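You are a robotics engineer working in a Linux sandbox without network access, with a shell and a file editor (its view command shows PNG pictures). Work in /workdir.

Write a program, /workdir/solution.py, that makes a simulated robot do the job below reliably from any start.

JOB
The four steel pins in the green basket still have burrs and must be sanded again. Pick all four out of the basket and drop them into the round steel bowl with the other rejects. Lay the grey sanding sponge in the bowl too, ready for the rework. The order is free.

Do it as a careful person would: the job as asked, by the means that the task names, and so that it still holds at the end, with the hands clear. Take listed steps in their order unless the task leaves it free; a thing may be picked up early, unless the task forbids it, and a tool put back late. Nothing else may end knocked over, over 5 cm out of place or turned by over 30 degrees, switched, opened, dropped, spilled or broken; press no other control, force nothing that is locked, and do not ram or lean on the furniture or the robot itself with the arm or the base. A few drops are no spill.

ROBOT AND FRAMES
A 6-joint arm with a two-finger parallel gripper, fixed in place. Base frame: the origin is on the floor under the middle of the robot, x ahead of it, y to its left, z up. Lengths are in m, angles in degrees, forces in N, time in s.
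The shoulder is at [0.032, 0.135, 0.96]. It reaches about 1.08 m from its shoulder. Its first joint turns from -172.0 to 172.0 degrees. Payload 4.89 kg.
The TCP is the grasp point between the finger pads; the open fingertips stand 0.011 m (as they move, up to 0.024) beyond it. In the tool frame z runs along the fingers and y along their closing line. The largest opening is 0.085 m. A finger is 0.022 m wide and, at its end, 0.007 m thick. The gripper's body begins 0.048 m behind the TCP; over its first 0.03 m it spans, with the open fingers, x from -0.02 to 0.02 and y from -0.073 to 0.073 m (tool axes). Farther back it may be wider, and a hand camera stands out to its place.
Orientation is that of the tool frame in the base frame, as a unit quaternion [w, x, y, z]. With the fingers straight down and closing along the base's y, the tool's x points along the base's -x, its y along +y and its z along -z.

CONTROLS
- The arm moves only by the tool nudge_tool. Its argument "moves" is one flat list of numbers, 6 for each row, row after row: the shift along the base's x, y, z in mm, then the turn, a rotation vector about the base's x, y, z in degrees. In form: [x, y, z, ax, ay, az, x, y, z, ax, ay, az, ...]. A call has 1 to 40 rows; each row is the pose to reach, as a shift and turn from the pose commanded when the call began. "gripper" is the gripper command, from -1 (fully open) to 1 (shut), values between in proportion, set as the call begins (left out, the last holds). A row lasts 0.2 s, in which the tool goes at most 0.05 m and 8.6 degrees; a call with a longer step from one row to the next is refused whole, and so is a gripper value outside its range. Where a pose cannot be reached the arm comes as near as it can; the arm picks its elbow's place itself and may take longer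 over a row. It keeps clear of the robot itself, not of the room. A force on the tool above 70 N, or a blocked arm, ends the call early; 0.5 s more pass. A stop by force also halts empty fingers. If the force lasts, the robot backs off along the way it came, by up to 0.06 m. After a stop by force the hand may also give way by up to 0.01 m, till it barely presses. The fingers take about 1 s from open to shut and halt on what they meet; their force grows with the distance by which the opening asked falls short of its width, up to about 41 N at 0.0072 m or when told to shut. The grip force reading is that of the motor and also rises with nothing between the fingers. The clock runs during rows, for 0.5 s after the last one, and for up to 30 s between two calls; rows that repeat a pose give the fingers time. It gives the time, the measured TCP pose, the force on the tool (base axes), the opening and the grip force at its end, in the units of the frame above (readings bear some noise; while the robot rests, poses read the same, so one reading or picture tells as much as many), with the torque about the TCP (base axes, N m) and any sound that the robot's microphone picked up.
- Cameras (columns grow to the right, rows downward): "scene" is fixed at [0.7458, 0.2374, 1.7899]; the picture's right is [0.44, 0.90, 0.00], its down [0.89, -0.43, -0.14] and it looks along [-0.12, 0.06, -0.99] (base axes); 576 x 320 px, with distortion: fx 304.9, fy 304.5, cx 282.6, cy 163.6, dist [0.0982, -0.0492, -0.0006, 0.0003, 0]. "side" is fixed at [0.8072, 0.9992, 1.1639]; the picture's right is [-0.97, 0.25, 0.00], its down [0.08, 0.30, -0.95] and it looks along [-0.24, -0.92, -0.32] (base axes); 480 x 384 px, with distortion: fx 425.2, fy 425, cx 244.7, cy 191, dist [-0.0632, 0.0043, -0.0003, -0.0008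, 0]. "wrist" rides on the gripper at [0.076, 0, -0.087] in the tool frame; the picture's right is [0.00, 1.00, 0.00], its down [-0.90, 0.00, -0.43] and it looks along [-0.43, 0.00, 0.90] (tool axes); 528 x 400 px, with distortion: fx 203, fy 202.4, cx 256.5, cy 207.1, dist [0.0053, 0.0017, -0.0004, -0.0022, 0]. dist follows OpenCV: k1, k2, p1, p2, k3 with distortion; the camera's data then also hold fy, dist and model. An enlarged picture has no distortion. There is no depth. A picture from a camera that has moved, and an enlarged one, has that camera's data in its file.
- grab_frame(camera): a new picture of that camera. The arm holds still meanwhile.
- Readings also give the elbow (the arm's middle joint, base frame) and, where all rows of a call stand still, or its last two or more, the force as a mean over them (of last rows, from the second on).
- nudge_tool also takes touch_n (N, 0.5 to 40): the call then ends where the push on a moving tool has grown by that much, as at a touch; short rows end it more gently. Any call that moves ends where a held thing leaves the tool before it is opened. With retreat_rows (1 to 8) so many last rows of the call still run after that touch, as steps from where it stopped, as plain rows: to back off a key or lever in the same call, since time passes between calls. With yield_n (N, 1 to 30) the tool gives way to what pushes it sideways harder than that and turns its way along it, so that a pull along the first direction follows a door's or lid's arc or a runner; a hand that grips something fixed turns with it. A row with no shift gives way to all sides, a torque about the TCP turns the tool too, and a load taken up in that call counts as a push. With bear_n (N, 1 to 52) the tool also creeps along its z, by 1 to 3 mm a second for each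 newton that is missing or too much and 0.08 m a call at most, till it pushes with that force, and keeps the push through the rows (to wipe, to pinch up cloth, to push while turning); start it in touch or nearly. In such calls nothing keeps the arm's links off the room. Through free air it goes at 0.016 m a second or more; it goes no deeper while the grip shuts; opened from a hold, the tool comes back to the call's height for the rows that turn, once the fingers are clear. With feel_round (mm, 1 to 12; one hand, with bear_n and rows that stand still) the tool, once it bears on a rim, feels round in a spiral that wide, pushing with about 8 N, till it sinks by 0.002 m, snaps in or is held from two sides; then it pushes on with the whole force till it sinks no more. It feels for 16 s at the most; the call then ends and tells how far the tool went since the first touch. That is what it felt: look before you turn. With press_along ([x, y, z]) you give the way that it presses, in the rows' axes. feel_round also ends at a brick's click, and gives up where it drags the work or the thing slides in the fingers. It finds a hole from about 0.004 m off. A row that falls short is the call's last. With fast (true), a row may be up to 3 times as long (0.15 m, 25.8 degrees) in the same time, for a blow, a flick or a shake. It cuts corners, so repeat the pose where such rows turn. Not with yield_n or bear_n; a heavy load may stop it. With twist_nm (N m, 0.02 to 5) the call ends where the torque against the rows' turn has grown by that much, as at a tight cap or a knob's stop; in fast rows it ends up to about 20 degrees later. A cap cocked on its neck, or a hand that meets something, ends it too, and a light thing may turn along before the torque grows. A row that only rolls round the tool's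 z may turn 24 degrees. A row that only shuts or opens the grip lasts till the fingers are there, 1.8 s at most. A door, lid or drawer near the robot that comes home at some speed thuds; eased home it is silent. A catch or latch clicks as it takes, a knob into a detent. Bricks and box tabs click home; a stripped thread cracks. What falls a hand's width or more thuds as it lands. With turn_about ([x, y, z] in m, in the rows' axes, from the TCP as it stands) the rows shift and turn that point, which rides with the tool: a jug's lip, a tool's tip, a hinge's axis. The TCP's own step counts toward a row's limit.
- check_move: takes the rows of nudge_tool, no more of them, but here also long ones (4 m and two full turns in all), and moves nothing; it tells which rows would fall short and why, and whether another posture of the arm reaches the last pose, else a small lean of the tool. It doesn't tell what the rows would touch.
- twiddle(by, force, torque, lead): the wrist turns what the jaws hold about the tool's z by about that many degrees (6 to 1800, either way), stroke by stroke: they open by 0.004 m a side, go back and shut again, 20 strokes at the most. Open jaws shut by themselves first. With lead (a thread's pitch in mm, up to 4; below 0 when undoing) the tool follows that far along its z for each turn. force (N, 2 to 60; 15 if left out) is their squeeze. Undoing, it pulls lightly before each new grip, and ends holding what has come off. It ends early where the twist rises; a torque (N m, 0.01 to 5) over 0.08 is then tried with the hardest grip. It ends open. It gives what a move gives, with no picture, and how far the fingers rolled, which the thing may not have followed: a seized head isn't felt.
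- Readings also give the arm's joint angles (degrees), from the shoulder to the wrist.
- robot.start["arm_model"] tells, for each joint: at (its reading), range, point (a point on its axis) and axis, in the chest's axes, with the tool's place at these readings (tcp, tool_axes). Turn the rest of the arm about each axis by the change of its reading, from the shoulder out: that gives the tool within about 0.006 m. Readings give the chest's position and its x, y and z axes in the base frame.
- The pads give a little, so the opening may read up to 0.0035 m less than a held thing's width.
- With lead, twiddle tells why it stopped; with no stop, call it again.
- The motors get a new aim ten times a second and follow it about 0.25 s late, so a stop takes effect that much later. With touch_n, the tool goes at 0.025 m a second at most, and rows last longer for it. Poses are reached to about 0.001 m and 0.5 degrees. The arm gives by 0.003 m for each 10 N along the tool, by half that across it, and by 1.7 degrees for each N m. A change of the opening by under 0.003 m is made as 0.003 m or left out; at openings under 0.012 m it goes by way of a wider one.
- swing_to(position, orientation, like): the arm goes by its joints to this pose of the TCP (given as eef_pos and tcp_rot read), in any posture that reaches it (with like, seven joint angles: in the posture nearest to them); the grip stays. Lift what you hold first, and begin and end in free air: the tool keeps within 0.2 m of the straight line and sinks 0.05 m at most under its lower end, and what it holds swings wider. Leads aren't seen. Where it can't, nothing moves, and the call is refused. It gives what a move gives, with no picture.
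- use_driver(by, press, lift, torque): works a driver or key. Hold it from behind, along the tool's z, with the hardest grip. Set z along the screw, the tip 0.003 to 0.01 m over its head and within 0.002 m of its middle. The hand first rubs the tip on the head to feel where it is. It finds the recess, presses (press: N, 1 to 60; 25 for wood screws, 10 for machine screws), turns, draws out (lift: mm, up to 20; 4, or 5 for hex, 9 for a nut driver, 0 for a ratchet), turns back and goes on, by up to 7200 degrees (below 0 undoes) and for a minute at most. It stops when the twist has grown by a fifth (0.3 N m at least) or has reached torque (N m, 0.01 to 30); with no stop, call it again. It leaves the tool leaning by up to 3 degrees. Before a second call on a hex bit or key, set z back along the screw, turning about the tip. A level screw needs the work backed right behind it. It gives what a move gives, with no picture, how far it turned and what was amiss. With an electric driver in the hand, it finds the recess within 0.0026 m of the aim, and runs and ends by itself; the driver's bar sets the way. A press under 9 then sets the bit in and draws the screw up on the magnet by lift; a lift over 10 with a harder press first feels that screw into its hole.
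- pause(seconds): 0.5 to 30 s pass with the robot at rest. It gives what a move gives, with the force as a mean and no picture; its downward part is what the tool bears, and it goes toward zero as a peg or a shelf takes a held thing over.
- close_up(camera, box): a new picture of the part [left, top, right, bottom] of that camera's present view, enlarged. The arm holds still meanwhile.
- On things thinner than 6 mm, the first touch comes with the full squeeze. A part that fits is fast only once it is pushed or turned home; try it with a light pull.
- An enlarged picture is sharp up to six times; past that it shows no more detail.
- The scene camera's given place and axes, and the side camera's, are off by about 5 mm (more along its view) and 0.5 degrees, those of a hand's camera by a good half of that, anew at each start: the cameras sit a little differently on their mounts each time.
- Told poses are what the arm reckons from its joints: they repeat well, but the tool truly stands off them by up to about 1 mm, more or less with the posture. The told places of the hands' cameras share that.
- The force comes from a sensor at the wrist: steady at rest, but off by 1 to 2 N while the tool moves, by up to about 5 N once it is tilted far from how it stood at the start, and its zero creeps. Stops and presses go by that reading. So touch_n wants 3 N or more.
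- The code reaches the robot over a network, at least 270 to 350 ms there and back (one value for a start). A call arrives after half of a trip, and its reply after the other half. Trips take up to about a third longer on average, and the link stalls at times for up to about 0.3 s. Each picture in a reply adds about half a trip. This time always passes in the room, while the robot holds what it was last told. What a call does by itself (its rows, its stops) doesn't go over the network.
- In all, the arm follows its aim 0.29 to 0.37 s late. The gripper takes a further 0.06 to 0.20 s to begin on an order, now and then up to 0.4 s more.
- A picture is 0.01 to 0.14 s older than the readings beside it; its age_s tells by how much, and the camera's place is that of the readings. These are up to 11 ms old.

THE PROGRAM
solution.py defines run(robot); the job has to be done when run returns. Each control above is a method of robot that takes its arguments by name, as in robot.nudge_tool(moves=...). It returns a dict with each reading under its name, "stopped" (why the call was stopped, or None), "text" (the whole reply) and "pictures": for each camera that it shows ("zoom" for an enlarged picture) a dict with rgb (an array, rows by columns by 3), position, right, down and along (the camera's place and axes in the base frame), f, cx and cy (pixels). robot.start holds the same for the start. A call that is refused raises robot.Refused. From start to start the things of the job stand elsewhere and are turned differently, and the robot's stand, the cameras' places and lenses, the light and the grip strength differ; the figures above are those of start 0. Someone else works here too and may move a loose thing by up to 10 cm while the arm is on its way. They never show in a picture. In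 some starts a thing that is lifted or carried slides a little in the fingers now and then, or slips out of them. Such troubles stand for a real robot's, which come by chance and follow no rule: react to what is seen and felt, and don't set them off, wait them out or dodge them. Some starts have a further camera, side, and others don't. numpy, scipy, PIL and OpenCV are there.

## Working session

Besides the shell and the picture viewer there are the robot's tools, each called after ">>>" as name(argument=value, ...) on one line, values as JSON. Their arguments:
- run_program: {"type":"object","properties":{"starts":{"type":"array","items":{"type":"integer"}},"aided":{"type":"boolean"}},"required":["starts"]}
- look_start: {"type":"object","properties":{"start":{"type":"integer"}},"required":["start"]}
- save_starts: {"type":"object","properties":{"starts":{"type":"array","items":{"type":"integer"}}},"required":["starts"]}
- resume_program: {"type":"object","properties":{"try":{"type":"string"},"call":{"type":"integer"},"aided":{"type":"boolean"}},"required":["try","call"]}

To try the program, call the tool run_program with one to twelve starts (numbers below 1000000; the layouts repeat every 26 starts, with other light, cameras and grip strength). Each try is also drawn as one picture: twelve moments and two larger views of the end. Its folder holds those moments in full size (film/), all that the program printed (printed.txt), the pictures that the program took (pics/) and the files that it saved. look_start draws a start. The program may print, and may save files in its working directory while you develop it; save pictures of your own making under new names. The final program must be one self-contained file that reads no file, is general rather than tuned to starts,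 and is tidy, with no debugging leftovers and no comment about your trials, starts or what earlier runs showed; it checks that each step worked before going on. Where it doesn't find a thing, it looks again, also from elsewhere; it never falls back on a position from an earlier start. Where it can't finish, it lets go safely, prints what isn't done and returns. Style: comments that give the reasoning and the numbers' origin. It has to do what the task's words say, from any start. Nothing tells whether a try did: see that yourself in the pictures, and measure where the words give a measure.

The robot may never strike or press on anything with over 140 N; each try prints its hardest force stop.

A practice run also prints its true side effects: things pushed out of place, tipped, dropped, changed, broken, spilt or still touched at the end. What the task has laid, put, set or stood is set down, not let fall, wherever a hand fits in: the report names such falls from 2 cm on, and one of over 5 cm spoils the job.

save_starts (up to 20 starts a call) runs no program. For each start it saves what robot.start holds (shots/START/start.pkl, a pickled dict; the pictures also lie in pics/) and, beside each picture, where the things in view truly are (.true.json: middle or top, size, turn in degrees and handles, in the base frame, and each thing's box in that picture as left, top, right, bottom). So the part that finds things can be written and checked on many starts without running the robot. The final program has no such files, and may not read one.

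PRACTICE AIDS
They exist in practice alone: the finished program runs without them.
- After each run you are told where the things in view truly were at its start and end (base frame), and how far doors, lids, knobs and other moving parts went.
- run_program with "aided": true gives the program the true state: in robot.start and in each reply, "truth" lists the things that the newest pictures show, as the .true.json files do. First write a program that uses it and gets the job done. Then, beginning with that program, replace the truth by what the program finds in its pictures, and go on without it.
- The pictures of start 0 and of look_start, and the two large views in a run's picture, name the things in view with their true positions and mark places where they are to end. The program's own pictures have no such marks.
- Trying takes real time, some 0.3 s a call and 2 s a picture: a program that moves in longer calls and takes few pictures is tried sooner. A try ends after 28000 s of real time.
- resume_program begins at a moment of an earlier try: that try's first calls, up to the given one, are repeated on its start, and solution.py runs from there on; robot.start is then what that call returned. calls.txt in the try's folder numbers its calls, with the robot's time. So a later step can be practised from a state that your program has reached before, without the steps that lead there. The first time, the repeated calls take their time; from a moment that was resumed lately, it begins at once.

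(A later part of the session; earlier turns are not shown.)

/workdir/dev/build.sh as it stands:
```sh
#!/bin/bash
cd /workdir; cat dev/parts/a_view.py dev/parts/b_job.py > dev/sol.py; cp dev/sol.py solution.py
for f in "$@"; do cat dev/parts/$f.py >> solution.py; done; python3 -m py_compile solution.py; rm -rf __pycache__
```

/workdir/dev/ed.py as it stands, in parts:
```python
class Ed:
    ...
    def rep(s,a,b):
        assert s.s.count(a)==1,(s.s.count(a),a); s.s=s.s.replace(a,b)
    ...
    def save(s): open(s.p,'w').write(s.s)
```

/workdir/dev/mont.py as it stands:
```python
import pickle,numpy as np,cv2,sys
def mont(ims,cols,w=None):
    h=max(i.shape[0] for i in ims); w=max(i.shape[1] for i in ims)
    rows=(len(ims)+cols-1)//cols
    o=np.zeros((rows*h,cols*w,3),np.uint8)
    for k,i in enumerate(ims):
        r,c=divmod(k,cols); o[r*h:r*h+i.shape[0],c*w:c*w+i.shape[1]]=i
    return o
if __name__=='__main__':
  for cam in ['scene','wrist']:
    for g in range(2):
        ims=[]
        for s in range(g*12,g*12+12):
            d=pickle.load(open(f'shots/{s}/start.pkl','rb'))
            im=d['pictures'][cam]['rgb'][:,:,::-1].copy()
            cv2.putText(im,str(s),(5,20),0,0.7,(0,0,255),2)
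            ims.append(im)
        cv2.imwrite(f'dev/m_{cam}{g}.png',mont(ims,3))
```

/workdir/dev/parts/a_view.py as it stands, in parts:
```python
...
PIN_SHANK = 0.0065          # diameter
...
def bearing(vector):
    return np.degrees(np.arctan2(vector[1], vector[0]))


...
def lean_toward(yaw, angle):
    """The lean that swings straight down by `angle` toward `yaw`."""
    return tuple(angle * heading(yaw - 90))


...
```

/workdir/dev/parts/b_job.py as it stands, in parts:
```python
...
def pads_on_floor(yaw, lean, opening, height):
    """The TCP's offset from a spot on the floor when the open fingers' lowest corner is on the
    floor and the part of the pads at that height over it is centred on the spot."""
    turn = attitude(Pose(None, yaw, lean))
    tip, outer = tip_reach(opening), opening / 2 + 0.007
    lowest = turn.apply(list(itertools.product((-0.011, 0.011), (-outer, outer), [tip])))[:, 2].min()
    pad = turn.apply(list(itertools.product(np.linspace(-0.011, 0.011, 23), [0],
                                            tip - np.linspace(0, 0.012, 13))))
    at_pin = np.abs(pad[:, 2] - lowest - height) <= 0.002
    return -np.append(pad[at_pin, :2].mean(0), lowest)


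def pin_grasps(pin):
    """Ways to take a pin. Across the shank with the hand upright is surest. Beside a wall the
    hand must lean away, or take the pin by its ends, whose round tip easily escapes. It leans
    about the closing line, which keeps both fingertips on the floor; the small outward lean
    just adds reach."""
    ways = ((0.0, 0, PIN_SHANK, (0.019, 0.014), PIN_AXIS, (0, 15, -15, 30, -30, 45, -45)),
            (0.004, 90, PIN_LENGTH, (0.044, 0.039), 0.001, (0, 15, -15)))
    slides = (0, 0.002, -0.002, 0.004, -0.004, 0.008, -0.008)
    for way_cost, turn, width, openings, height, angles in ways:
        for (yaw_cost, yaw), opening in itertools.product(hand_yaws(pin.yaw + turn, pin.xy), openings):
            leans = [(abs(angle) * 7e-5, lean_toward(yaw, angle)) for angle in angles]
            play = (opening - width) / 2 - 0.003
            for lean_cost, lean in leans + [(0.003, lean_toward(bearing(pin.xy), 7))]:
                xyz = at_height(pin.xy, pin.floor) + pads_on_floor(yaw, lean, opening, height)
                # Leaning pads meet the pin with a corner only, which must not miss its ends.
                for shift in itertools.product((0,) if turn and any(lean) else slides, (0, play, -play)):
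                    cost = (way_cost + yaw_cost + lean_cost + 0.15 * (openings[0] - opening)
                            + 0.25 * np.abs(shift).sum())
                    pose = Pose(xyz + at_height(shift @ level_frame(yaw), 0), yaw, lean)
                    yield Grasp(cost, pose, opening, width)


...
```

```bash
cd /workdir && sed -n 420,745p dev/parts/b_job.py
```

```text
                    terms.append(np.hstack([np.eye(2), -attitude(self.arm.pose).as_matrix()[:2, :2]]))
                    seen.append(self.things[BOWL].xy)
            if len(seen) == 3:
                terms, seen = np.concatenate(terms), np.concatenate(seen)
                solved = np.linalg.lstsq(terms, seen, rcond=None)[0]
                if np.abs(terms @ solved - seen).max() < 0.0025:    # else it was moved meanwhile
                    self.arm.camera_shift[:2] += solved[2:]
                    self.things[BOWL] = self.things[BOWL]._replace(xy=solved[:2])
                    self.bench = self.things[BOWL].z - BOWL.height
                    return
        print("the hand's camera couldn't be calibrated; going on with its told place")

    def learn_height(self, error):
        """Heights so far came from the camera, whose own height no look can check. A touch
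        has shown them to be `error` too low."""
        self.bench += error
        self.arm.camera_shift[2] -= error
        self.things = {shape: t._replace(z=t.z + error) for shape, t in self.things.items()}
        for view in [v for _, _, v in self.watch] + [self.bowl_before[0]]:
            view.pos[2] += error
        self.bench_felt = True

    def obstacles(self, view, near, floor):
        points = np.concatenate([wall_points(self.things[BASKET]), wall_points(self.things[BOWL]),
                                 rail_points(view, near, self.bench)])
        return points[(np.linalg.norm(points[:, :2] - near, axis=1) < 0.16) & (points[:, 2] > floor)]

    # ---- pins ----

    def pins_in_basket(self):
        view = self.locate(BASKET)
        basket = self.things[BASKET]
        # On the walls the holes let the rails and other things show through.
        pins = find_pins(view, basket.xy, 0.17, self.bench + FLOOR,
                         lambda xy: outside_by(basket, xy) < -0.02)
        return [pin for pin in pins if pin.score > 0.4]

    def bench_views(self):
        """Enlarged views of the bench round the way from basket to bowl, where a pin that slips
        would land: (middle, pose, view) each. The several places see under the rims."""
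        bowl, basket = self.things[BOWL], self.things[BASKET]
        frame = level_frame(bearing(basket.xy - bowl.xy))
        for along in (0.24, 0.12, -0.02):
            self.hover(at_height(bowl.xy + along * frame[0], self.bench), FAR)
            whole = self.arm.picture()
            for tile in itertools.product((0.0, 0.19), (-0.095, 0.095)):
                middle = bowl.xy + tile @ frame
                yield middle, self.arm.pose, self.arm.close_up(whole, circle(middle, 0.12, self.bench))

    def stray_pins(self):
        """The clearest pin outside basket and bowl that wasn't there at first. Rough pins lie
        about too and look the same, so each view is taken again from its pose and compared."""
        z = self.bench + PIN_AXIS
        strays, at = [], None
        for middle, pose, before in self.watch:
            if at is None or apart(pose.xyz, at.xyz) > 0.01:
                self.travel(pose)
                at, whole = pose, self.arm.picture()
            view = self.arm.close_up(whole, circle(middle, 0.12, self.bench))
            for pin in find_pins(view, middle, 0.14, self.bench):
                xy = grid(pin.xy, 0.03, PIN_CELL)
                along, across = pin_coordinates(xy, pin.xy, pin.yaw)
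                core = (along < 0.014) & (across < 0.002)
                steel, seen = steel_map(before, xy, z)
                gain = (steel_map(view, xy, z)[0] - steel)[core].mean()
                on_red = before.sample(before.green, at_height(xy, z))[0][core].mean() < RED
                if seen[core].all() and gain > 0.4:
                    strays += self.place_stray(pin._replace(score=pin.score * gain), view, on_red)
        return sorted(strays, key=lambda pin: -pin.score)[:1]

    def place_stray(self, pin, view, on_red):
        """Follow the line of sight to what the pin lies on: a list of it, empty if that is the bowl."""
        def lifted(height):
            xy = view.along_ray(pin.xy, self.bench + PIN_AXIS, self.bench + PIN_AXIS + height)
            return pin._replace(xy=xy, floor=self.bench + height)

        if outside_by(self.things[BOWL], lifted(BOWL.height).xy) < 0:
            return []
        on_rim = lifted(max(height for _, height in WALLS[BASKET]))
        if outside_by(self.things[BASKET], on_rim.xy) < 0:
            return [on_rim]
        return [lifted(RAIL_HEIGHT) if on_red else pin]

    def plan_pin_grasp(self, pins):
        """Look closely at the pin that lies freest, and choose how to take it."""
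        walls = wall_points(self.things[BASKET])

        def ease(pin):
            others = pin_points([p for p in pins if p is not pin])
            upright = [g for g in pin_grasps(pin) if g.cost < 0.001]
            near = walls[np.linalg.norm(walls[:, :2] - pin.xy, axis=1) < 0.1]
            return best_grasp(upright, np.concatenate([near, others]))[0]

        wanted = max(pins, key=ease)
        z = wanted.floor + PIN_AXIS
        self.hover(at_height(wanted.xy, z), NEAR, wanted.yaw)
        whole = self.arm.picture()
        view = self.arm.close_up(whole, circle(wanted.xy, 0.055, z))
        pins = [pin for pin in find_pins(view, wanted.xy, 0.05, wanted.floor) if pin.score > 0.4]
        pin = min(pins, key=lambda p: apart(p.xy, wanted.xy), default=None)
        if pin is None or apart(pin.xy, wanted.xy) > 0.008:
            raise Setback("the pin is no longer where it was seen")
        obstacles = np.concatenate([self.obstacles(whole, pin.xy, pin.floor),
                                    pin_points([p for p in pins if p is not pin])])
        grasp = best_grasp(pin_grasps(pin), obstacles, self.can_grasp_at)[1]
        if grasp is None:
            raise Setback("the pin is out of the arm's reach")
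        return grasp

    def take_pin(self, grasp):
        # The pads must reach under the shank's middle, so they feel for the floor. Until it has
        # been felt once, its height is known to 20 mm; after that, a stop 3.5 mm high is a
        # finger on something else.
        doubt = 0.0035 if self.bench_felt else 0.02
        self.approach(grasp)
        touched = self.arm.feel(advanced(grasp.pose, doubt), 2 * doubt + 0.004)
        error = self.arm.pose.xyz[2] - grasp.pose.xyz[2]
        if error > doubt:
            raise Setback("a finger met something above the pin")
        lift = 0.0008 * touched + tip_reach(grasp.width) - tip_reach(grasp.opening)
        self.arm.move(self.arm.pose._replace(xyz=self.arm.pose.xyz + (0, 0, lift)))
        self.arm.grip(grasp.width - 0.0075)     # the least shortfall that gives the full force
        # The pads give by up to 3.5 mm; with the head between them they stay 4.5 mm wider.
        if not -0.004 < self.arm.opening - grasp.width < 0.005:
            self.arm.grip(grasp.opening)
            raise Setback("the fingers didn't close on one pin")
        self.taken_at = grasp._replace(pose=self.arm.pose)
        if touched and not self.bench_felt:
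            self.learn_height(error)

    def approach(self, grasp):
        self.travel(backed_to(grasp.pose, self.bench + TRAVEL))
        if abs(self.arm.opening - grasp.opening) > 0.002:
            self.arm.grip(grasp.opening)

    def over_bowl(self, yaw=None):
        xy = self.things[BOWL].xy
        return Pose(at_height(xy, self.bench + TRAVEL), bearing(xy) if yaw is None else yaw, UPRIGHT)

    def carry_to_bowl(self, yaw=None):
        """Go over the bowl and see, past what is held, that its rim is still there."""
        for _ in range(4):
            self.travel(self.over_bowl(yaw))
            if self.still_there(BOWL, 0.005):
                return
            self.locate(BOWL)
        raise Setback("the bowl isn't where it was seen")

    def bowl_changed(self):
        """Whether the bowl's floor looks different from the last time, seen from the same pose."""
        self.travel(self.over_bowl())
        xy, z = self.things[BOWL].xy, self.bench + FLOOR + PIN_AXIS
        view = self.arm.close_up(self.arm.picture(), circle(xy, 0.055, z))
        before, self.bowl_before = self.bowl_before, (view, xy)
        if before is None:
            return False
        cells = grid((0, 0), 0.05, 0.001)
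        (new, seen), (old, seen_too) = (v.sample(cv2.GaussianBlur(v.light, (0, 0), 2), at_height(cells + at, z))
                                        for v, at in (self.bowl_before, before))
        inside = seen & seen_too & (np.linalg.norm(cells, axis=-1) < 0.05)
        change = (new - old)[inside]
        # A pin covers about 200 mm2, a quarter of which changes clearly on any ground.
        area = (np.abs(change - np.median(change)) > 0.25).sum()
        print("bowl change", area)
        return area > 50

    def drop_pin(self):
        try:
            self.carry_to_bowl()
            # With the fingertips 2 cm over the bowl's floor they clear two layers of pins, and
            # the pin is far too low to bounce out.
            low = backed_to(self.arm.pose, self.bench + FLOOR + 0.02 + tip_reach(self.arm.opening))
            self.arm.feel(low, 0)
            if self.arm.pose.xyz[2] - low.xyz[2] > 0.015:
                raise Setback("the hand met something over the bowl")
            if self.arm.opening < self.taken_at.width / 2:
                raise Slip("the fingers are empty")
        except Slip:
            self.let_go()
            self.pins_fell_in += self.bowl_changed()
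            raise
        self.arm.grip(max(self.taken_at.opening, SLIM))
        self.taken_at = None
        if not self.bowl_changed():
            raise Setback("no new pin shows in the bowl")
        self.pins_in += 1

    def move_pins(self):
        self.locate(BASKET)
        self.watch = list(self.bench_views())
        self.bowl_changed()
        empty_looks = 0
        for _ in range(4 * PIN_COUNT):
            try:
                pins = self.pins_in_basket()
                if not pins and self.pins_in < PIN_COUNT:
                    pins = self.stray_pins()
                if pins:
                    self.take_pin(self.plan_pin_grasp(pins))
                    self.drop_pin()
                elif self.pins_in + self.pins_fell_in >= PIN_COUNT or empty_looks:
                    return
                else:
                    empty_looks += 1
            except Setback as setback:
                print(f"pin: {setback}")
                self.let_go()

    # ---- sponge ----

    def take_sponge(self):
        sponge = self.things[SPONGE]
        obstacles = self.obstacles(self.arm.picture(), sponge.xy, self.bench)
        grasp = best_grasp(sponge_grasps(sponge), obstacles, self.can_grasp_at)[1]
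        if grasp is None:
            raise Setback("the sponge is out of the arm's reach")
        self.approach(grasp)
        if not self.still_there(SPONGE, 0.008):     # the play between it and the open fingers
            raise Setback("the sponge is no longer where it was seen")
        if self.arm.feel(grasp.pose, 0) and self.arm.pose.xyz[2] - grasp.pose.xyz[2] > 0.006:
            raise Setback("a finger met something beside the sponge")
        self.arm.grip(SQUEEZE)
        if self.arm.reading["gripper_force"] < 1.5:
            self.arm.grip(grasp.opening)
            raise Setback("the fingers closed on nothing")
        self.taken_at = grasp._replace(pose=self.arm.pose)
        return attitude(self.arm.pose).inv().apply(at_height(sponge.xy, sponge.z) - self.arm.pose.xyz)

    def lay_sponge(self, top):
        """`top` is the middle of the sponge's top in the tool frame."""
        self.arm.load = top + list(itertools.product((-0.056, 0.056), (-0.038, 0.038), (-0.003, 0.028)))
        self.carry_to_bowl(self.arm.pose.yaw)
        here = self.arm.pose
        xyz = at_height(self.things[BOWL].xy, self.bench + FLOOR + SPONGE.height)
        low = here._replace(xyz=xyz - attitude(here).apply(top))
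        self.arm.go(backed_to(low, here.xyz[2]))
        # Its corners meet the bowl's wall, or its underside the pins, about 2 cm over the floor.
        self.arm.feel(low, 0.04)
        if self.arm.pose.xyz[2] - low.xyz[2] > 0.045:
            raise Setback("the sponge met the bowl's rim")
        self.arm.grip(0.078)        # frees it, and still fits inside the bowl
        self.taken_at = None

    def sponge_lies_in_bowl(self):
        self.locate(SPONGE)
        sponge, bowl = self.things[SPONGE], self.things[BOWL]
        if apart(sponge.xy, bowl.xy) < 0.1:
            bowl = find(self.arm.picture(), BOWL, bowl.xy, STRAY, bowl.z) or bowl
        # Farther off the middle, or higher, it would be hanging on the rim.
        return apart(sponge.xy, bowl.xy) < 0.022 and sponge.z < bowl.z + 0.008

    def move_sponge(self):
        for attempts_left in range(6, -1, -1):
            top = None
            try:
                self.sponge_in = self.sponge_lies_in_bowl()
                if self.sponge_in or not attempts_left:
                    return
                top = self.take_sponge()
                self.lay_sponge(top)
            except Setback as setback:
                print(f"sponge: {setback}")
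                self.let_go()
            if top is not None:     # laid, put back or lost, it is now about under the hand
                self.things[SPONGE] = self.things[SPONGE]._replace(xy=self.arm.pose.xyz[:2])

    # ---- the whole ----

    def holding(self):
        return (self.taken_at is not None and self.arm.opening > 0.003
                and self.arm.reading["gripper_force"] > 1.5)

    def let_go(self):
        """Empty the hand: what it still holds goes back, by feel, to where it was taken."""
        if self.taken_at is None:
            return
        grasp = self.taken_at
        self.arm.pause(1.5)     # lets a fallen thing come to rest, and the fingers close up
        if self.holding():
            with contextlib.suppress(Setback):      # failing that, it is set down right here
                self.travel(backed_to(grasp.pose, self.bench + TRAVEL))
            with contextlib.suppress(Setback):
                self.arm.feel(backed_to(self.arm.pose, grasp.pose.xyz[2]))
        self.arm.grip(max(grasp.opening, SLIM))
        self.taken_at = None

    def prepare(self):
        self.first_look()
        self.arm.grip(SLIM)
        self.calibrate()

    def withdraw(self):
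        self.let_go()
        self.rise()
        here = self.arm.pose
        self.arm.move(Pose(at_height(0.6 * heading(bearing(here.xyz)), self.bench + 0.3),
                           here.yaw, UPRIGHT))


WORKSPACE = np.array([0.5, 0.15]), 0.8      # middle and radius of what lies in the arm's reach


def run(robot):
    job = Job(robot)
    try:
        job.prepare()
        job.move_pins()
        job.move_sponge()
    except (Setback, robot.Refused) as reason:
        print(f"giving up: {reason}")
    try:
        job.withdraw()
    except (Setback, robot.Refused) as reason:
        print(f"withdrawing: {reason}")
    missing = PIN_COUNT - job.pins_in - job.pins_fell_in
    if missing > 0:
        print(f"not done: {missing} of the {PIN_COUNT} pins didn't reach the bowl")
    if not job.sponge_in:
        print("not done: the sponge isn't in the bowl")
    if missing <= 0 and job.sponge_in:
        print("done: the pins and the sponge are in the bowl")
```

```bash
cd /workdir && cat dev/parts/z_log.py dev/mkinj.py dev/lg.py dev/sum.sh dev/ed.py; ls runs | tail -12; cat runs/014_start9/notes.txt | tail -40
```

```text
# ===== dev logging =====
import pickle as _pk, builtins as _b, time as _t
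_F = open('notes.txt', 'w'); _LOG = []
def note(*a): _F.write(' '.join(map(str, a)) + '\n'); _F.flush()
def print(*a):
    note('PRINT', *a)
    if not str(a[0]).startswith(('bowl change', 'sponge ')) and a[0] != 'sponge': _b.print(*a)
np.set_printoptions(precision=4, suppress=True, linewidth=200)
class Spy:
    def __init__(s, r): s.r = r; s.start = r.start; s.Refused = r.Refused; s.n = 0; s.hook = None
    def __getattr__(s, k):
        f = getattr(s.r, k)
        def call(**kw):
            r = s.hook(s, k, kw) if s.hook else None
            if r is None: r = f(**kw)
            s.n += 1
            if k == 'nudge_tool':
                note(s.n, r['clock'], len(kw['moves']) // 6, {a: b for a, b in kw.items() if a != 'moves'}, r['eef_pos'], r['wrist_force'], r['opening'], r['gripper_force'], (r['stopped'] or '')[:70], [l for l in r['text'].split('\n') if 'ound' in l and 'allow' not in l or 'heard' in l])
            return r
        return call
def _wrap(cls, name, show):
    f = getattr(cls, name) if cls else globals()[name]
    def g(*a, **k):
        r = f(*a, **k); note('  ', name, show(a, r)); return r
    setattr(cls, name, g) if cls else globals().__setitem__(name, g)
_wrap(None, 'find', lambda a, r: (a[1].name, r and (r.xy, round(r.yaw), round(r.z, 4), round(r.support, 2))))
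_wrap(None, 'find_pins', lambda a, r: ' '.join(f'{p.xy}{p.yaw:.0f}/{p.score:.2f}' for p in r[:4]) + f' n={len(r)}')
_wrap(None, 'find_fallen_sponge', lambda a, r: r and (r.xy, round(r.yaw), round(r.z, 4), round(r.support, 2), np.round(r.lean)))
_wrap(Job, 'stray_pins', lambda a, r: r)
_wrap(Job, 'still_there', lambda a, r: r)
_wrap(Job, 'sponge_lies_in_bowl', lambda a, r: (r, a[0].things[SPONGE][1:]))
_wrap(None, 'best_grasp', lambda a, r: len(a) > 2 and r[1] and (round(r[0], 4), round(r[1].cost, 4), r[1].pose.xyz, round(r[1].pose.yaw), np.array(r[1].pose.lean), r[1].opening))
_wrap(Job, 'calibrate', lambda a, r: (a[0].arm.camera_shift, a[0].bench, a[0].things[BOWL].xy))
_wrap(Job, 'learn_height', lambda a, r: (a[1], a[0].bench))
_hv = Arm.hand_view
def _hv2(s, pic):
    v = _hv(s, pic)
    _LOG.append(dict(n=s.robot.n, pic={k: x for k, x in pic.items() if k != 'rgb'}, png=cv2.imencode('.png', pic['rgb'])[1], pos=v.pos.copy(), cast=v.cast, blind=cv2.imencode('.png', v.blind)[1], pose=tuple(s.pose), opening=s.opening))
    return v
Arm.hand_view = _hv2
_run = run
SETUP = None
def run(robot):
    spy = Spy(robot); t0 = _t.process_time()
    try:
        if SETUP: SETUP(spy)
        _run(spy)
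    finally:
        note('CPU', _t.process_time() - t0); _pk.dump(_LOG, open('log.pkl', 'wb'))
# usage: mkinj.py "start:scenario-expression" ...   -> dev/parts/zz_inj.py
import sys,pickle
tab={}
for a in sys.argv[1:]:
    s,e=a.split(':',1); d=pickle.load(open(f'/workdir/shots/{s}/start.pkl','rb'))
    tab[tuple(round(float(x),3) for x in d['pictures']['scene']['position'])]=e
open('/workdir/dev/parts/zz_inj.py','w').write(open('/workdir/dev/inj_body.py').read()+f'\n_TAB={tab!r}\n')
import sys, pickle, cv2, numpy as np
sys.path.insert(0,'/workdir/dev')
from mont import mont
def load(run):
    L=pickle.load(open(f'/workdir/runs/{run}/log.pkl','rb'))
    for e in L:
        e['rgb']=cv2.imdecode(e['png'],cv2.IMREAD_COLOR); e['bl']=cv2.imdecode(e['blind'],0)
    return L
def show(e):
    im=e['rgb'].copy()
    cs,_=cv2.findContours(e['bl'],cv2.RETR_LIST,cv2.CHAIN_APPROX_NONE)
    cv2.drawContours(im,cs,-1,(255,0,255),1)
    cv2.putText(im,str(e['n']),(5,20),0,0.7,(255,255,0),2)
    return cv2.resize(im,(528,400))
def view(e):
    import sol
    p=dict(e['pic']); p['rgb']=e['rgb']; v=sol.View(p,e['cast']); v.pos=e['pos'].copy(); v.blind=e['bl'].copy(); return v
if __name__=='__main__':
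    L=load(sys.argv[1]); ns=list(map(int,sys.argv[2:]))
    if not ns: print([e['n'] for e in L]); sys.exit()
    ims=[show(e) for e in L if e['n'] in ns]
    m=mont(ims,min(3,len(ims)))
    from PIL import Image
    (m if hasattr(m,'save') else Image.fromarray(m)).save('/tmp/m.png')
#!/bin/bash
cd /workdir; for r in runs/$1*; do echo -n "$r: "; grep -E "PRINT|calibrate|learn_h|INJ" $r/notes.txt | tr '\n' ';' | sed -E 's/np.float64//g; s/PRINT//g; s/array//g; s/([0-9]\.[0-9]{4})[0-9]+/\1/g; s/bowl change/bc/g; s/  +/ /g; s/done: the pins and the sponge are in the bowl/OK/'; echo; done
class Ed:
    def __init__(s,p): s.p='/workdir/dev/parts/'+p; s.s=open(s.p).read()
    def rep(s,a,b):
        assert s.s.count(a)==1,(s.s.count(a),a); s.s=s.s.replace(a,b)
    def between(s,a,b,new):
        i=s.s.index(a); j=s.s.index(b,i); s.s=s.s[:i]+new+s.s[j:]
    def save(s): open(s.p,'w').write(s.s)
012_start5
013_start0
013_start2
013_start4
013_start6
013_start7
013_start8
014_start10
014_start2
014_start4
014_start8
014_start9
310 501.1 10 {} [0.6529, -0.2379, 1.0785] [-0.2, 0.1, 0.5] 0.0851 0.0  []
   find ('sponge', None)
313 506.4 15 {} [0.6284, 0.2941, 1.0792] [-0.3, -0.5, 0.4] 0.0851 0.1  []
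   find ('sponge', None)
316 511.7 15 {} [0.237, 0.6526, 1.078] [0.1, -0.3, 0.4] 0.0851 0.0  []
   find ('sponge', None)
320 516.5 11 {} [0.5829, 0.6936, 1.0824] [-0.5, -0.5, 0.1] 0.0851 0.1  []
   find ('sponge', None)
324 521.8 14 {} [0.8513, 0.31, 1.0827] [-0.5, 0.0, 0.1] 0.0851 0.1  []
   find ('sponge', None)
328 527.3 14 {} [0.8924, -0.157, 1.0825] [-0.8, 0.3, 0.6] 0.0851 0.0  []
   find ('sponge', None)
PRINT sponge: the sponge wasn't found
331 532.2 13 {} [0.8129, 0.2338, 0.923] [-0.5, -0.5, 0.4] 0.0851 0.1  []
   find ('sponge', None)
   find_fallen_sponge None
334 536.8 7 {} [0.7999, 0.2288, 1.0789] [-0.4, -0.2, 0.1] 0.0851 0.0  []
   find ('sponge', None)
336 541.6 14 {} [0.3222, 0.2703, 1.1403] [-0.1, -0.3, 0.4] 0.0851 0.1  []
   find ('sponge', None)
   find ('sponge', None)
339 548.8 11 {} [0.4135, -0.0732, 1.1411] [-0.4, 0.3, 0.5] 0.0851 0.0  []
   find ('sponge', None)
   find ('sponge', None)
343 556.1 10 {} [0.6531, -0.2376, 1.0788] [-0.9, 0.2, 0.3] 0.0851 0.0  []
   find ('sponge', None)
346 561.4 15 {} [0.6289, 0.2941, 1.079] [-0.5, -0.2, 0.2] 0.0851 0.1  []
   find ('sponge', None)
349 566.7 15 {} [0.2373, 0.6522, 1.0783] [-0.4, 0.0, 0.2] 0.0851 0.1  []
   find ('sponge', None)
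353 571.5 11 {} [0.5827, 0.6936, 1.0824] [-0.8, -0.3, 0.3] 0.0851 0.0  []
   find ('sponge', None)
357 576.8 14 {} [0.8511, 0.3103, 1.0825] [-0.6, 0.3, -0.1] 0.0851 0.0  []
   find ('sponge', None)
361 582.2 14 {} [0.8927, -0.1572, 1.0818] [-0.8, 0.4, 0.6] 0.0851 0.0  []
   find ('sponge', None)
PRINT sponge: the sponge wasn't found
363 586.4 11 {} [0.5909, -0.1038, 1.0809] [-0.2, 0.2, 0.4] 0.0851 0.1  []
PRINT not done: the sponge isn't in the bowl
CPU 77.946995789
```

```bash
cd /workdir && cat dev/inj_body.py; grep -n -A12 INJ runs/014_start9/notes.txt | head -40; grep -n -A12 INJ runs/014_start10/notes.txt | head -40; python3 dev/lg.py 014_start9; python3 dev/lg.py 014_start10
```

```text
# ===== dev fault injection =====
JOB = None
_ji = Job.__init__
def _ji2(s, robot):
    global JOB
    _ji(s, robot); JOB = s
Job.__init__ = _ji2
def slip(kind, nth, share, dz=0.0):
    """drop the nth carried pin / sponge at that share of the way"""
    mv = Arm.move; count = [0]
    def move(s, goal, step=0.04, **o):
        g = JOB and JOB.taken_at
        if g and (g.width > 0.05) == (kind == 'sponge') and apart(goal.xyz, s.pose.xyz) > 0.1:
            count[0] += 1
            if count[0] == nth:
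                p = between(s.pose, goal, share); p.xyz[2] += dz
                mv(s, p, step); note('INJ drop at', s.pose.xyz)
                s.reading = s.robot.nudge_tool(moves=[0.]*6, gripper=-1 if kind == 'sponge' else 0.5)
                s.reading = s.robot.nudge_tool(moves=[0.]*6, gripper=1 - 2*SQUEEZE/WIDEST if kind == 'sponge' else 1)
                raise Slip('injected')
        return mv(s, goal, step, **o)
    Arm.move = move
def stale(method, nth, shape, d):
    """before the nth call of a method, make the stored place wrong by d"""
    f = getattr(Job, method); count = [0]
    def g(s, *a, **k):
        count[0] += 1
        if count[0] == nth:
            note('INJ stale', shape.name, d); s.things[shape] = s.things[shape]._replace(xy=s.things[shape].xy + d)
        return f(s, *a, **k)
    setattr(Job, method, g)
def blind_scene():
    Job.first_look = lambda s: None
PRE = []
def _truth(robot):
    r = robot.grab_frame(camera='scene'); T = {}
    for t in robot.start['truth'] + r['truth']: T.setdefault(t['name'], {})[tuple(t['centre'][:2])] = t
    return {k: list(v.values()) for k, v in T.items()}
OFFS = [((-51, 275), 53), ((-51, 307), 76), ((-92, 333), 30), ((-77, 358), 133)]
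def _bowl(robot): return np.array([t for t in robot.start['truth'] if t['name'] == 'steel bowl'][0]['centre'][:2])
def _fly(a, xy, yaw, z):
    if a.pose.xyz[2] < 0.89: a.go(a.pose._replace(xyz=at_height(a.pose.xyz[:2], 0.9)))
    a.go(Pose(at_height(xy, 0.9), yaw, UPRIGHT)); a.feel(Pose(at_height(xy, z), yaw, UPRIGHT), 0)
def put_pin(k, uv, yaw, z=0.812, bench=False):
    """move pin k to uv (mm, basket frame: long, short), turned to yaw off the long axis"""
    def f(robot, a):
        b = _bowl(robot); xy = b + np.array(OFFS[k][0]) / 1000; y = nearest_turn(OFFS[k][1], bearing(xy))
        a.grip(SLIM); _fly(a, xy, y, 0.8085); a.grip(0)
        to = b + (-0.07, 0.32) + np.array(uv) / 1000 @ level_frame(39)
        _fly(a, to, nearest_turn(39 + yaw, bearing(to)), z); a.grip(0.014); note('INJ pin', k, 'to', to, a.pose.xyz)
        a.go(a.pose._replace(xyz=at_height(a.pose.xyz[:2], 0.92)))
    PRE.append(f)
def put_sponge(d, turn):
    def f(robot, a):
        xy = _bowl(robot) + (0.178, -0.15); a.grip(WIDEST); _fly(a, xy, 73, 0.808); a.grip(SQUEEZE)
        _fly(a, xy + d, 73 + turn, 0.811); a.grip(0.075); note('INJ sponge to', xy + d)
        a.go(a.pose._replace(xyz=at_height(a.pose.xyz[:2], 0.92)))
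    PRE.append(f)
def put_rim(shape, side, d):
    """take basket or bowl by the rim on that side, and shift it by d"""
    def f(robot, a):
        c = _bowl(robot) + ((0, 0) if shape is BOWL else (-0.07, 0.32))
        r = 0.069 if shape is BOWL else (0.107 if (side - 39) % 180 else 0.169)
        xy = c + r * heading(side); y = nearest_turn(side + 90, bearing(xy)); z = 0.78 + shape.height + 0.008
        a.grip(0.04); _fly(a, xy, y, z); a.grip(0)
        try: a.move(a.pose._replace(xyz=a.pose.xyz + (*d, 0.002)), 0.01)
        except Slip: note('INJ slipped')
        a.grip(0.04); note('INJ', shape.name, 'to', a.pose.xyz[:2] - r * heading(side))
        a.go(a.pose._replace(xyz=at_height(a.pose.xyz[:2], 0.92)))
    PRE.append(f)
def SETUP(spy):
    e = _TAB[tuple(round(float(x), 3) for x in spy.start['pictures']['scene']['position'])]
    note('INJ', e); _b.print('INJECTED:', e); eval(e)
    if PRE:
        a = Arm(spy); home = a.pose
        for f in PRE: f(spy, a)
        a.go(home); spy.start = dict(spy.start); spy.start.update({k: v for k, v in a.reading.items() if k != 'pictures'})
1:INJ slip('sponge',1,0.82)
2-   find ('basket', (array([0.6498, 0.5677]), 40, np.float64(0.8508), np.float64(0.87)))
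3-   find ('bowl', (array([0.7199, 0.247 ]), 0, np.float64(0.8379), np.float64(0.78)))
4-   find ('sponge', (array([0.8976, 0.1033]), 73, np.float64(0.817), np.float64(0.99)))
5-1 3.8 1 {'gripper': 0.5529411764705883} [0.5029, 0.1048, 1.1576] [0.0, -0.1, 0.1] 0.0196 0.1  []
6-3 7.4 12 {} [0.7744, 0.2657, 0.9537] [-0.3, -0.5, 0.4] 0.0196 0.0  []
7-   find ('bowl', (array([0.7246, 0.2427]), 0, np.float64(0.8334), np.float64(0.82)))
8-7 10.3 4 {} [0.7801, 0.2612, 0.9519] [-0.2, -0.1, 0.5] 0.0196 0.0  []
9-   find ('bowl', (array([0.7244, 0.2426]), 0, np.float64(0.8334), np.float64(0.83)))
10-11 15.1 13 {} [0.7563, 0.1946, 0.9515] [-0.1, 0.0, 0.0] 0.0196 0.1  []
11-   find ('bowl', (array([0.7232, 0.244 ]), 0, np.float64(0.8334), np.float64(0.79)))
12-15 21.6 22 {} [0.7198, 0.3017, 0.9527] [-0.3, -0.6, -0.1] 0.0196 0.0  []
13-   find ('bowl', (array([0.7262, 0.2439]), 0, np.float64(0.8334), np.float64(0.82)))
--
123:INJ drop at [0.7571 0.2174 0.8987]
124-161 253.2 1 {'gripper': -1} [0.7572, 0.2173, 0.8987] [-0.2, -0.5, 0.7] 0.0847 0.1  []
125-162 255.0 1 {'gripper': -0.22352941176470575} [0.7572, 0.2173, 0.8987] [-0.4, -0.5, 0.6] 0.0521 0.1  []
126-PRINT sponge: injected
127-164 259.0 1 {'gripper': -1.0} [0.7572, 0.2173, 0.8987] [-0.4, -0.5, 0.7] 0.0851 0.1  []
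128-166 262.4 11 {} [0.8128, 0.2338, 0.923] [-0.9, -0.7, 0.4] 0.0851 0.1  []
129-   find ('sponge', None)
130-   find_fallen_sponge None
131-169 266.9 7 {} [0.7996, 0.2293, 1.079] [-0.2, -0.4, 0.6] 0.0851 0.1  []
132-   find ('sponge', None)
133-171 271.6 14 {} [0.3221, 0.27, 1.1404] [-0.2, -0.6, 0.7] 0.0851 0.1  []
134-   find ('sponge', None)
135-   find ('sponge', None)
1:INJ slip('sponge',1,0.58)
2-   find ('basket', (array([0.6488, 0.4904]), 40, np.float64(0.8346), np.float64(0.89)))
3-   find ('bowl', (array([0.7184, 0.1688]), 0, np.float64(0.8324), np.float64(0.88)))
4-   find ('sponge', (array([0.8934, 0.0219]), 73, np.float64(0.8102), np.float64(1.0)))
5-1 3.8 1 {'gripper': 0.5529411764705883} [0.3623, 0.421, 1.0863] [-0.1, 0.1, -0.1] 0.0188 0.1  []
6-3 8.3 15 {} [0.7751, 0.1818, 0.9372] [-0.2, -0.4, 0.3] 0.0188 0.0  []
7-   find ('bowl', (array([0.7237, 0.1715]), 0, np.float64(0.8432), np.float64(0.8)))
8-7 11.8 4 {} [0.78, 0.185, 0.9619] [-0.7, -0.7, -0.7] 0.0188 0.0  []
9-   find ('bowl', (array([0.724 , 0.1712]), 0, np.float64(0.8436), np.float64(0.83)))
10-11 17.1 13 {} [0.7515, 0.1203, 0.9615] [0.9, -0.5, -0.3] 0.0188 0.1  []
11-   find ('bowl', (array([0.7228, 0.1735]), 0, np.float64(0.8435), np.float64(0.78)))
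12-15 24.1 22 {} [0.7247, 0.2318, 0.9618] [0.8, -0.2, -0.3] 0.0188 0.1  []
13-   find ('bowl', (array([0.7264, 0.1723]), 0, np.float64(0.8437), np.float64(0.78)))
--
122:INJ drop at [0.7989 0.1105 0.8983]
123-160 267.6 1 {'gripper': -1} [0.7989, 0.1103, 0.8983] [0.2, -0.5, -0.5] 0.0851 0.1  []
124-161 269.4 1 {'gripper': -0.22352941176470575} [0.7989, 0.1103, 0.8982] [0.1, -0.7, -0.5] 0.0524 0.1  []
125-PRINT sponge: injected
126-163 273.7 1 {'gripper': -1.0} [0.7989, 0.1103, 0.8982] [0.3, -0.7, -0.4] 0.0851 0.0  []
127-165 277.5 12 {} [0.8566, 0.1183, 0.9237] [-0.2, -1.0, -0.8] 0.0851 0.0  []
128-   find ('sponge', None)
129-   find_fallen_sponge None
130-168 282.4 7 {} [0.8428, 0.1163, 1.0782] [-0.3, -0.2, -0.8] 0.0851 0.0  []
131-   find ('sponge', None)
132-170 287.9 16 {} [0.3219, 0.2698, 1.1413] [0.0, 0.0, -0.2] 0.0851 0.0  []
133-   find ('sponge', None)
134-   find ('sponge', None)
[4, 5, 8, 9, 12, 13, 16, 17, 20, 21, 24, 25, 26, 27, 28, 31, 32, 33, 34, 35, 38, 39, 40, 41, 42, 44, 45, 48, 49, 52, 53, 63, 68, 69, 72, 73, 76, 77, 87, 92, 93, 96, 97, 100, 101, 111, 116, 117, 120, 121, 124, 125, 136, 141, 142, 145, 146, 149, 150, 151, 156, 167, 170, 179, 182, 185, 189, 193, 197, 200, 203, 212, 215, 218, 222, 226, 230, 233, 236, 245, 248, 251, 255, 259, 263, 266, 269, 278, 281, 284, 288, 292, 296, 299, 302, 311, 314, 317, 321, 325, 329, 332, 335, 344, 347, 350, 354, 358, 362]
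[4, 5, 8, 9, 12, 13, 16, 17, 20, 21, 24, 25, 26, 27, 28, 31, 32, 33, 34, 35, 38, 39, 40, 41, 42, 44, 45, 48, 49, 52, 53, 63, 68, 69, 72, 73, 76, 77, 87, 92, 93, 96, 97, 100, 101, 111, 116, 117, 120, 121, 124, 125, 135, 140, 141, 144, 145, 148, 149, 150, 155, 166, 169, 178, 181, 184, 188, 192, 196, 199, 202, 211, 214, 217, 221, 225, 229, 232, 235, 244, 247, 250, 254, 258, 262, 265, 268, 277, 280, 283, 287, 291, 295, 298, 301, 310, 313, 316, 320, 324, 328, 331, 334, 343, 346, 349, 353, 357, 361]
```

```bash
cd /workdir && python3 dev/lg.py 014_start9 156 167 170 && cp /tmp/m.png /tmp/m1.png && python3 dev/lg.py 014_start10 155 166 169 && python3 -c "
from PIL import Image
a=Image.open('/tmp/m1.png');b=Image.open('/tmp/m.png');m=Image.new('RGB',(a.width,a.height+b.height));m.paste(a,(0,0));m.paste(b,(0,a.height));m.save('/tmp/m.png')"
```

```text
(no output)
```

View /tmp/m.png

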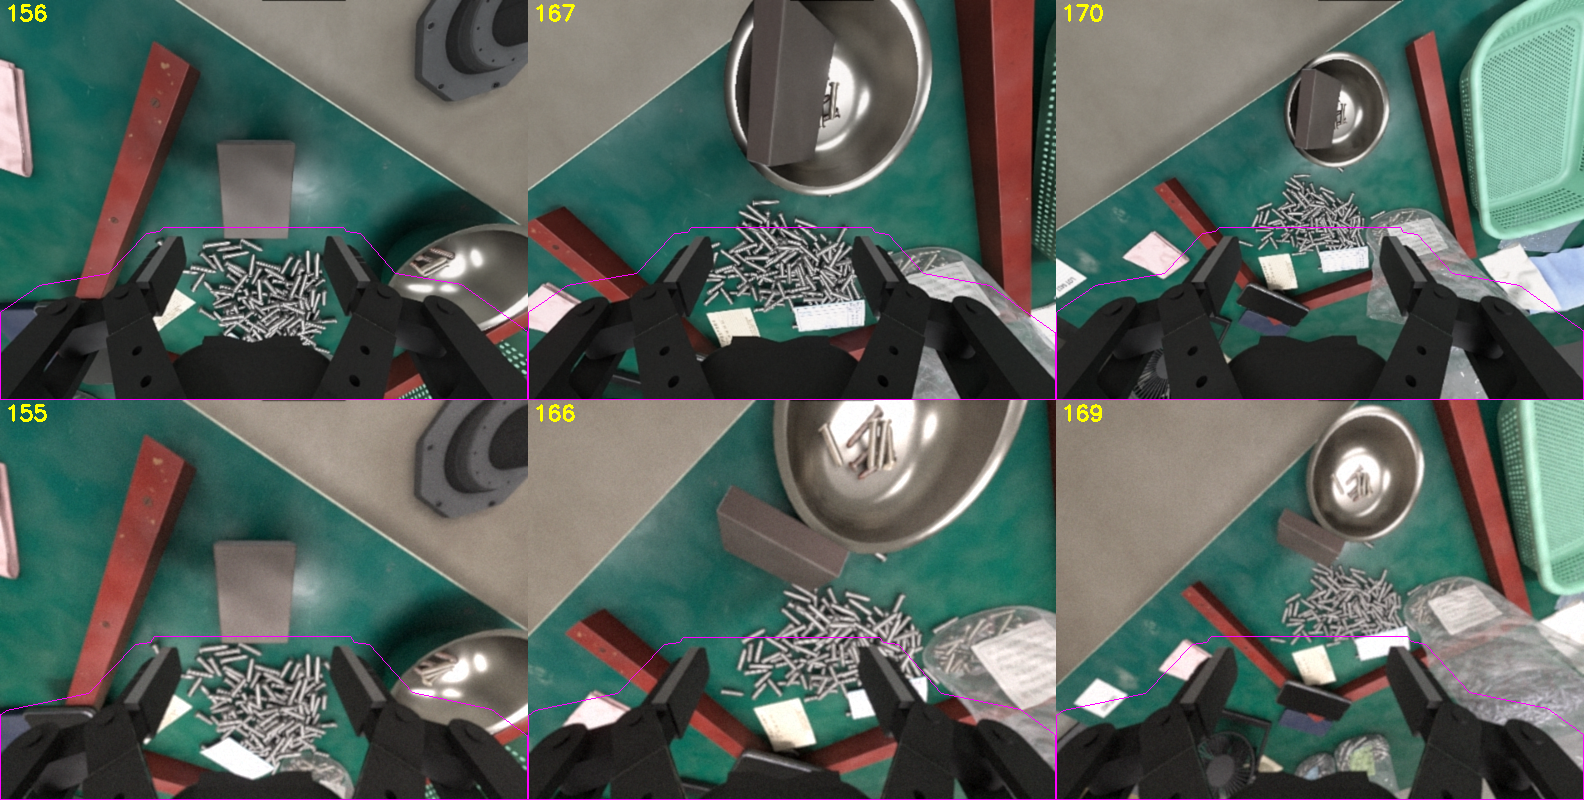

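```bash
cd /workdir/dev && cat > /tmp/e.py <<'E'
import sys; sys.path.insert(0,'/workdir/dev')
from ed import Ed
e=Ed('b_job.py')
e.rep('''    at_pin = np.abs(pad[:, 2] - lowest - height) <= 0.002
    return -np.append(pad[at_pin, :2].mean(0), lowest)''','''    miss = np.abs(pad[:, 2] - lowest - height)
    return -np.append(pad[miss < miss.min() + 0.002, :2].mean(0), lowest)''')
e.rep('''            play = (opening - width) / 2 - 0.003
            for lean_cost, lean in leans + [(0.003, lean_toward(bearing(pin.xy), 7))]:
''','''            if width == PIN_SHANK:
                leans.append((0.003, lean_toward(bearing(pin.xy), 7)))
            play = (opening - width) / 2 - 0.003
            for lean_cost, lean in leans:
''')
e.save()
E
python3 /tmp/e.py && python3 mkinj.py "1:stale('drop_pin',2,BOWL,(0.06,-0.07)),stale('take_sponge',1,SPONGE,(0.03,0.02)),stale('lay_sponge',1,BOWL,(-0.02,0.015))" "3:blind_scene()" "5:put_rim(BOWL,200,(-0.07,-0.06)),put_sponge((-0.03,-0.05),35),stale('pins_in_basket',2,BASKET,(0.07,0.07))" "6:put_pin(0,(-40,-72),0),put_pin(1,(20,68),90),put_pin(3,(128,40),45)" && ./build.sh z_log zz_inj && echo ok
```

```text
ok
```

>>> run_program(starts=[1,3,5,6], aided=true)

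```text
start 1: the program ran to its end; ended at 325 s after 200 calls; force stops 0; side effects: none; picture: runs/015_start1/film.png
truly, at the start (base frame, m): finished pin middle [0.639, 0.554, 0.787], turned 53.0 degrees; steel bowl middle [0.689, 0.279, 0.809], turned -45.0 degrees; finished pin middle [0.639, 0.586, 0.787], turned -104.0 degrees; finished pin middle [0.598, 0.612, 0.787], turned 30.0 degrees; finished pin middle [0.612, 0.637, 0.787], turned -47.0 degrees; sanding sponge middle [0.868, 0.129, 0.793]; rejected pin middle [0.677, 0.271, 0.788], turned -37.0 degrees; rejected pin middle [0.691, 0.278, 0.788], turned 140.0 degrees
truly, at the end (base frame, m): finished pin middle [0.692, 0.293, 0.788], turned 1.0 degrees; steel bowl middle [0.689, 0.279, 0.809], turned -45.0 degrees; finished pin middle [0.686, 0.302, 0.788], turned -179.0 degrees; finished pin middle [0.684, 0.311, 0.788], turned -9.0 degrees; finished pin middle [0.692, 0.27, 0.795], turned -164.0 degrees; sanding sponge middle [0.689, 0.279, 0.813]; rough pin middle [0.771, 0.312, 0.784], turned -111.0 degrees; rough pin middle [0.808, 0.255, 0.784], turned 107.0 degrees; rough pin middle [0.823, 0.248, 0.788], turned -108.0 degrees; rough pin middle [0.833, 0.241, 0.784], turned -101.0 degrees; rough pin middle [0.83, 0.285, 0.784], turned 36.0 degrees; rough pin middle [0.834, 0.264, 0.784], turned 13.0 degrees; rough pin middle [0.823, 0.311, 0.784], turned 81.0 degrees; rough pin middle [0.839, 0.296, 0.793], turned 75.0 degrees; rough pin middle [0.847, 0.269, 0.795], turned -120.0 degrees; rough pin middle [0.841, 0.282, 0.784], turned 45.0 degrees
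INJECTED: stale('drop_pin',2,BOWL,(0.06,-0.07)),stale('take_sponge',1,SPONGE,(0.03,0.02)),stale('lay_sponge',1,BOWL,(-0.02,0.015))
sponge: the sponge is no longer where it was seen
done: the pins and the sponge are in the bowl

start 3: the program ran to its end; ended at 301 s after 189 calls; force stops 0; side effects: none; picture: runs/015_start3/film.png
truly, at the start (base frame, m): finished pin middle [0.71, 0.554, 0.787], turned 53.0 degrees; steel bowl middle [0.76, 0.28, 0.809], turned -45.0 degrees; finished pin middle [0.709, 0.586, 0.787], turned -104.0 degrees; finished pin middle [0.668, 0.612, 0.787], turned 30.0 degrees; finished pin middle [0.683, 0.637, 0.787], turned -47.0 degrees; sanding sponge middle [0.938, 0.13, 0.793]; rejected pin middle [0.748, 0.272, 0.788], turned -37.0 degrees; rejected pin middle [0.761, 0.278, 0.788], turned 140.0 degrees; rejected pin middle [0.77, 0.289, 0.788], turned -51.0 degrees
truly, at the end (base frame, m): finished pin middle [0.754, 0.28, 0.793], turned 11.0 degrees; steel bowl middle [0.76, 0.28, 0.809], turned -45.0 degrees; finished pin middle [0.754, 0.293, 0.791], turned -169.0 degrees; finished pin middle [0.769, 0.248, 0.788], turned 35.0 degrees; finished pin middle [0.764, 0.273, 0.794], turned 16.0 degrees; sanding sponge middle [0.761, 0.28, 0.814]; rough pin middle [0.842, 0.312, 0.784], turned -111.0 degrees; rough pin middle [0.878, 0.256, 0.784], turned 107.0 degrees; rough pin middle [0.894, 0.248, 0.788], turned -108.0 degrees
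truly, parts that move: on-off key slides from 0 (shut) to 2 (open) mm: -0 at the start, -0 to -0 on the way, -0 at the end; tare key slides from 0 (shut) to 2 (open) mm: -0 at the start, -0 to -0 on the way, -0 at the end
INJECTED: blind_scene()
done: the pins and the sponge are in the bowl

start 5: the program ran to its end; ended at 103 s after 52 calls; force stops 0; side effects: reject pin on the floor; reject pin on the floor; reject pin on the floor; reject pin was pushed out of place; steel bowl was pushed out of place; reject pin was pushed out of place; picture: runs/015_start5/film.png
truly, at the start (base frame, m): finished pin middle [0.674, 0.448, 0.787], turned 53.0 degrees; steel bowl middle [0.725, 0.174, 0.809], turned -45.0 degrees; finished pin middle [0.674, 0.48, 0.787], turned -104.0 degrees; finished pin middle [0.633, 0.506, 0.787], turned 30.0 degrees; finished pin middle [0.648, 0.531, 0.787], turned -47.0 degrees; sanding sponge middle [0.903, 0.024, 0.793]; rejected pin middle [0.713, 0.166, 0.788], turned -37.0 degrees; rejected pin middle [0.726, 0.172, 0.788], turned 140.0 degrees; rejected pin middle [0.735, 0.183, 0.788], turned -51.0 degrees
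truly, at the end (base frame, m): finished pin middle [0.674, 0.448, 0.787], turned 53.0 degrees; finished pin middle [0.674, 0.48, 0.787], turned -104.0 degrees; finished pin middle [0.633, 0.506, 0.787], turned 30.0 degrees; finished pin middle [0.648, 0.531, 0.787], turned -47.0 degrees; sanding sponge middle [0.873, -0.026, 0.793]
truly, parts that move: tare key slides from 0 (shut) to 2 (open) mm: -0 at the start, -0 to -0 on the way, -0 at the end; on-off key slides from 0 (shut) to 2 (open) mm: -0 at the start, -0 to -0 on the way, -0 at the end
INJECTED: put_rim(BOWL,200,(-0.07,-0.06)),put_sponge((-0.03,-0.05),35),stale('pins_in_basket',2,BASKET,(0.07,0.07))
giving up: the bowl wasn't found
not done: 4 of the 4 pins didn't reach the bowl
not done: the sponge isn't in the bowl

start 6: the program crashed; ended at 65 s after 25 calls; force stops 0; side effects: finished pin is still touched; picture: runs/015_start6/film.png
truly, at the start (base frame, m): finished pin middle [0.639, 0.554, 0.787], turned 53.0 degrees; steel bowl middle [0.689, 0.279, 0.809], turned -45.0 degrees; finished pin middle [0.639, 0.586, 0.787], turned -104.0 degrees; finished pin middle [0.598, 0.612, 0.787], turned 30.0 degrees; finished pin middle [0.612, 0.637, 0.787], turned -47.0 degrees; sanding sponge middle [0.868, 0.129, 0.793]; on-off key middle [0.262, 0.712, 0.817], slid to -0.0 (shut 0.0, open 0.002); tare key middle [0.231, 0.733, 0.817], slid to -0.0 (shut 0.0, open 0.002); parts scale middle [0.251, 0.798, 0.802], turned -35.0 degrees
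truly, at the end (base frame, m): finished pin middle [0.639, 0.511, 0.787], turned 48.0 degrees; steel bowl middle [0.689, 0.279, 0.809], turned -45.0 degrees; finished pin middle [0.667, 0.569, 0.787], turned -137.0 degrees; finished pin middle [0.639, 0.583, 0.787], turned 85.0 degrees; finished pin middle [0.661, 0.68, 0.878], turned -77.0 degrees; sanding sponge middle [0.868, 0.129, 0.793]; green basket middle [0.62, 0.598, 0.817], turned -50.0 degrees; empty film bag middle [0.789, 0.795, 0.781]; bagged pin middle [0.835, 0.54, 0.791], turned -95.0 degrees; bagged pin middle [0.855, 0.54, 0.794], turned 12.0 degrees; bagged pin middle [0.836, 0.519, 0.788], turned 57.0 degrees; bagged pin middle [0.848, 0.526, 0.784], turned -110.0 degrees; bagged pin middle [0.862, 0.534, 0.794], turned -15.0 degrees; bagged pin middle [0.821, 0.49, 0.784], turned 112.0 degrees; packing slip middle [0.865, 0.51, 0.823], its own corners [[0.819, 0.538, 0.79], [0.857, 0.448, 0.812], [0.914, 0.472, 0.799], [0.866, 0.558, 0.781]], 51% lying open; bagged pin middle [0.832, 0.49, 0.795], turned 156.0 degrees
truly, parts that move: on-off key slides from 0 (shut) to 2 (open) mm: -0 at the start, -0 to -0 on the way, -0 at the end; tare key slides from 0 (shut) to 2 (open) mm: -0 at the start, -0 to -0 on the way, -0 at the end
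INJECTED: put_pin(0,(-40,-72),0),put_pin(1,(20,68),90),put_pin(3,(128,40),45)
Traceback (most recent call last):
  File "solution.py", line 1215, in run
    if SETUP: SETUP(spy)
              ~~~~~^^^^^
  File "solution.py", line 1295, in SETUP
    for f in PRE: f(spy, a)
                  ~^^^^^^^^
  File "solution.py", line 1269, in f
    _fly(a, to, nearest_turn(39 + yaw, bearing(to)), z); a.grip(0.014); note('INJ pin', k, 'to', to, a.pose.xyz)
    ~~~~^^^^^^^^^^^^^^^^^^^^^^^^^^^^^^^^^^^^^^^^^^^^^^^
  File "solution.py", line 1262, in _fly
    a.go(Pose(at_height(xy, 0.9), yaw, UPRIGHT)); a.feel(Pose(at_height(xy, z), yaw, UPRIGHT), 0)
    ~~~~^^^^^^^^^^^^^^^^^^^^^^^^^^^^^^^^^^^^^^^^
  File "solution.py", line 662, in go
    raise Setback("the arm fell short of its goal")
<run_path>.Setback: the arm fell short of its goal
```

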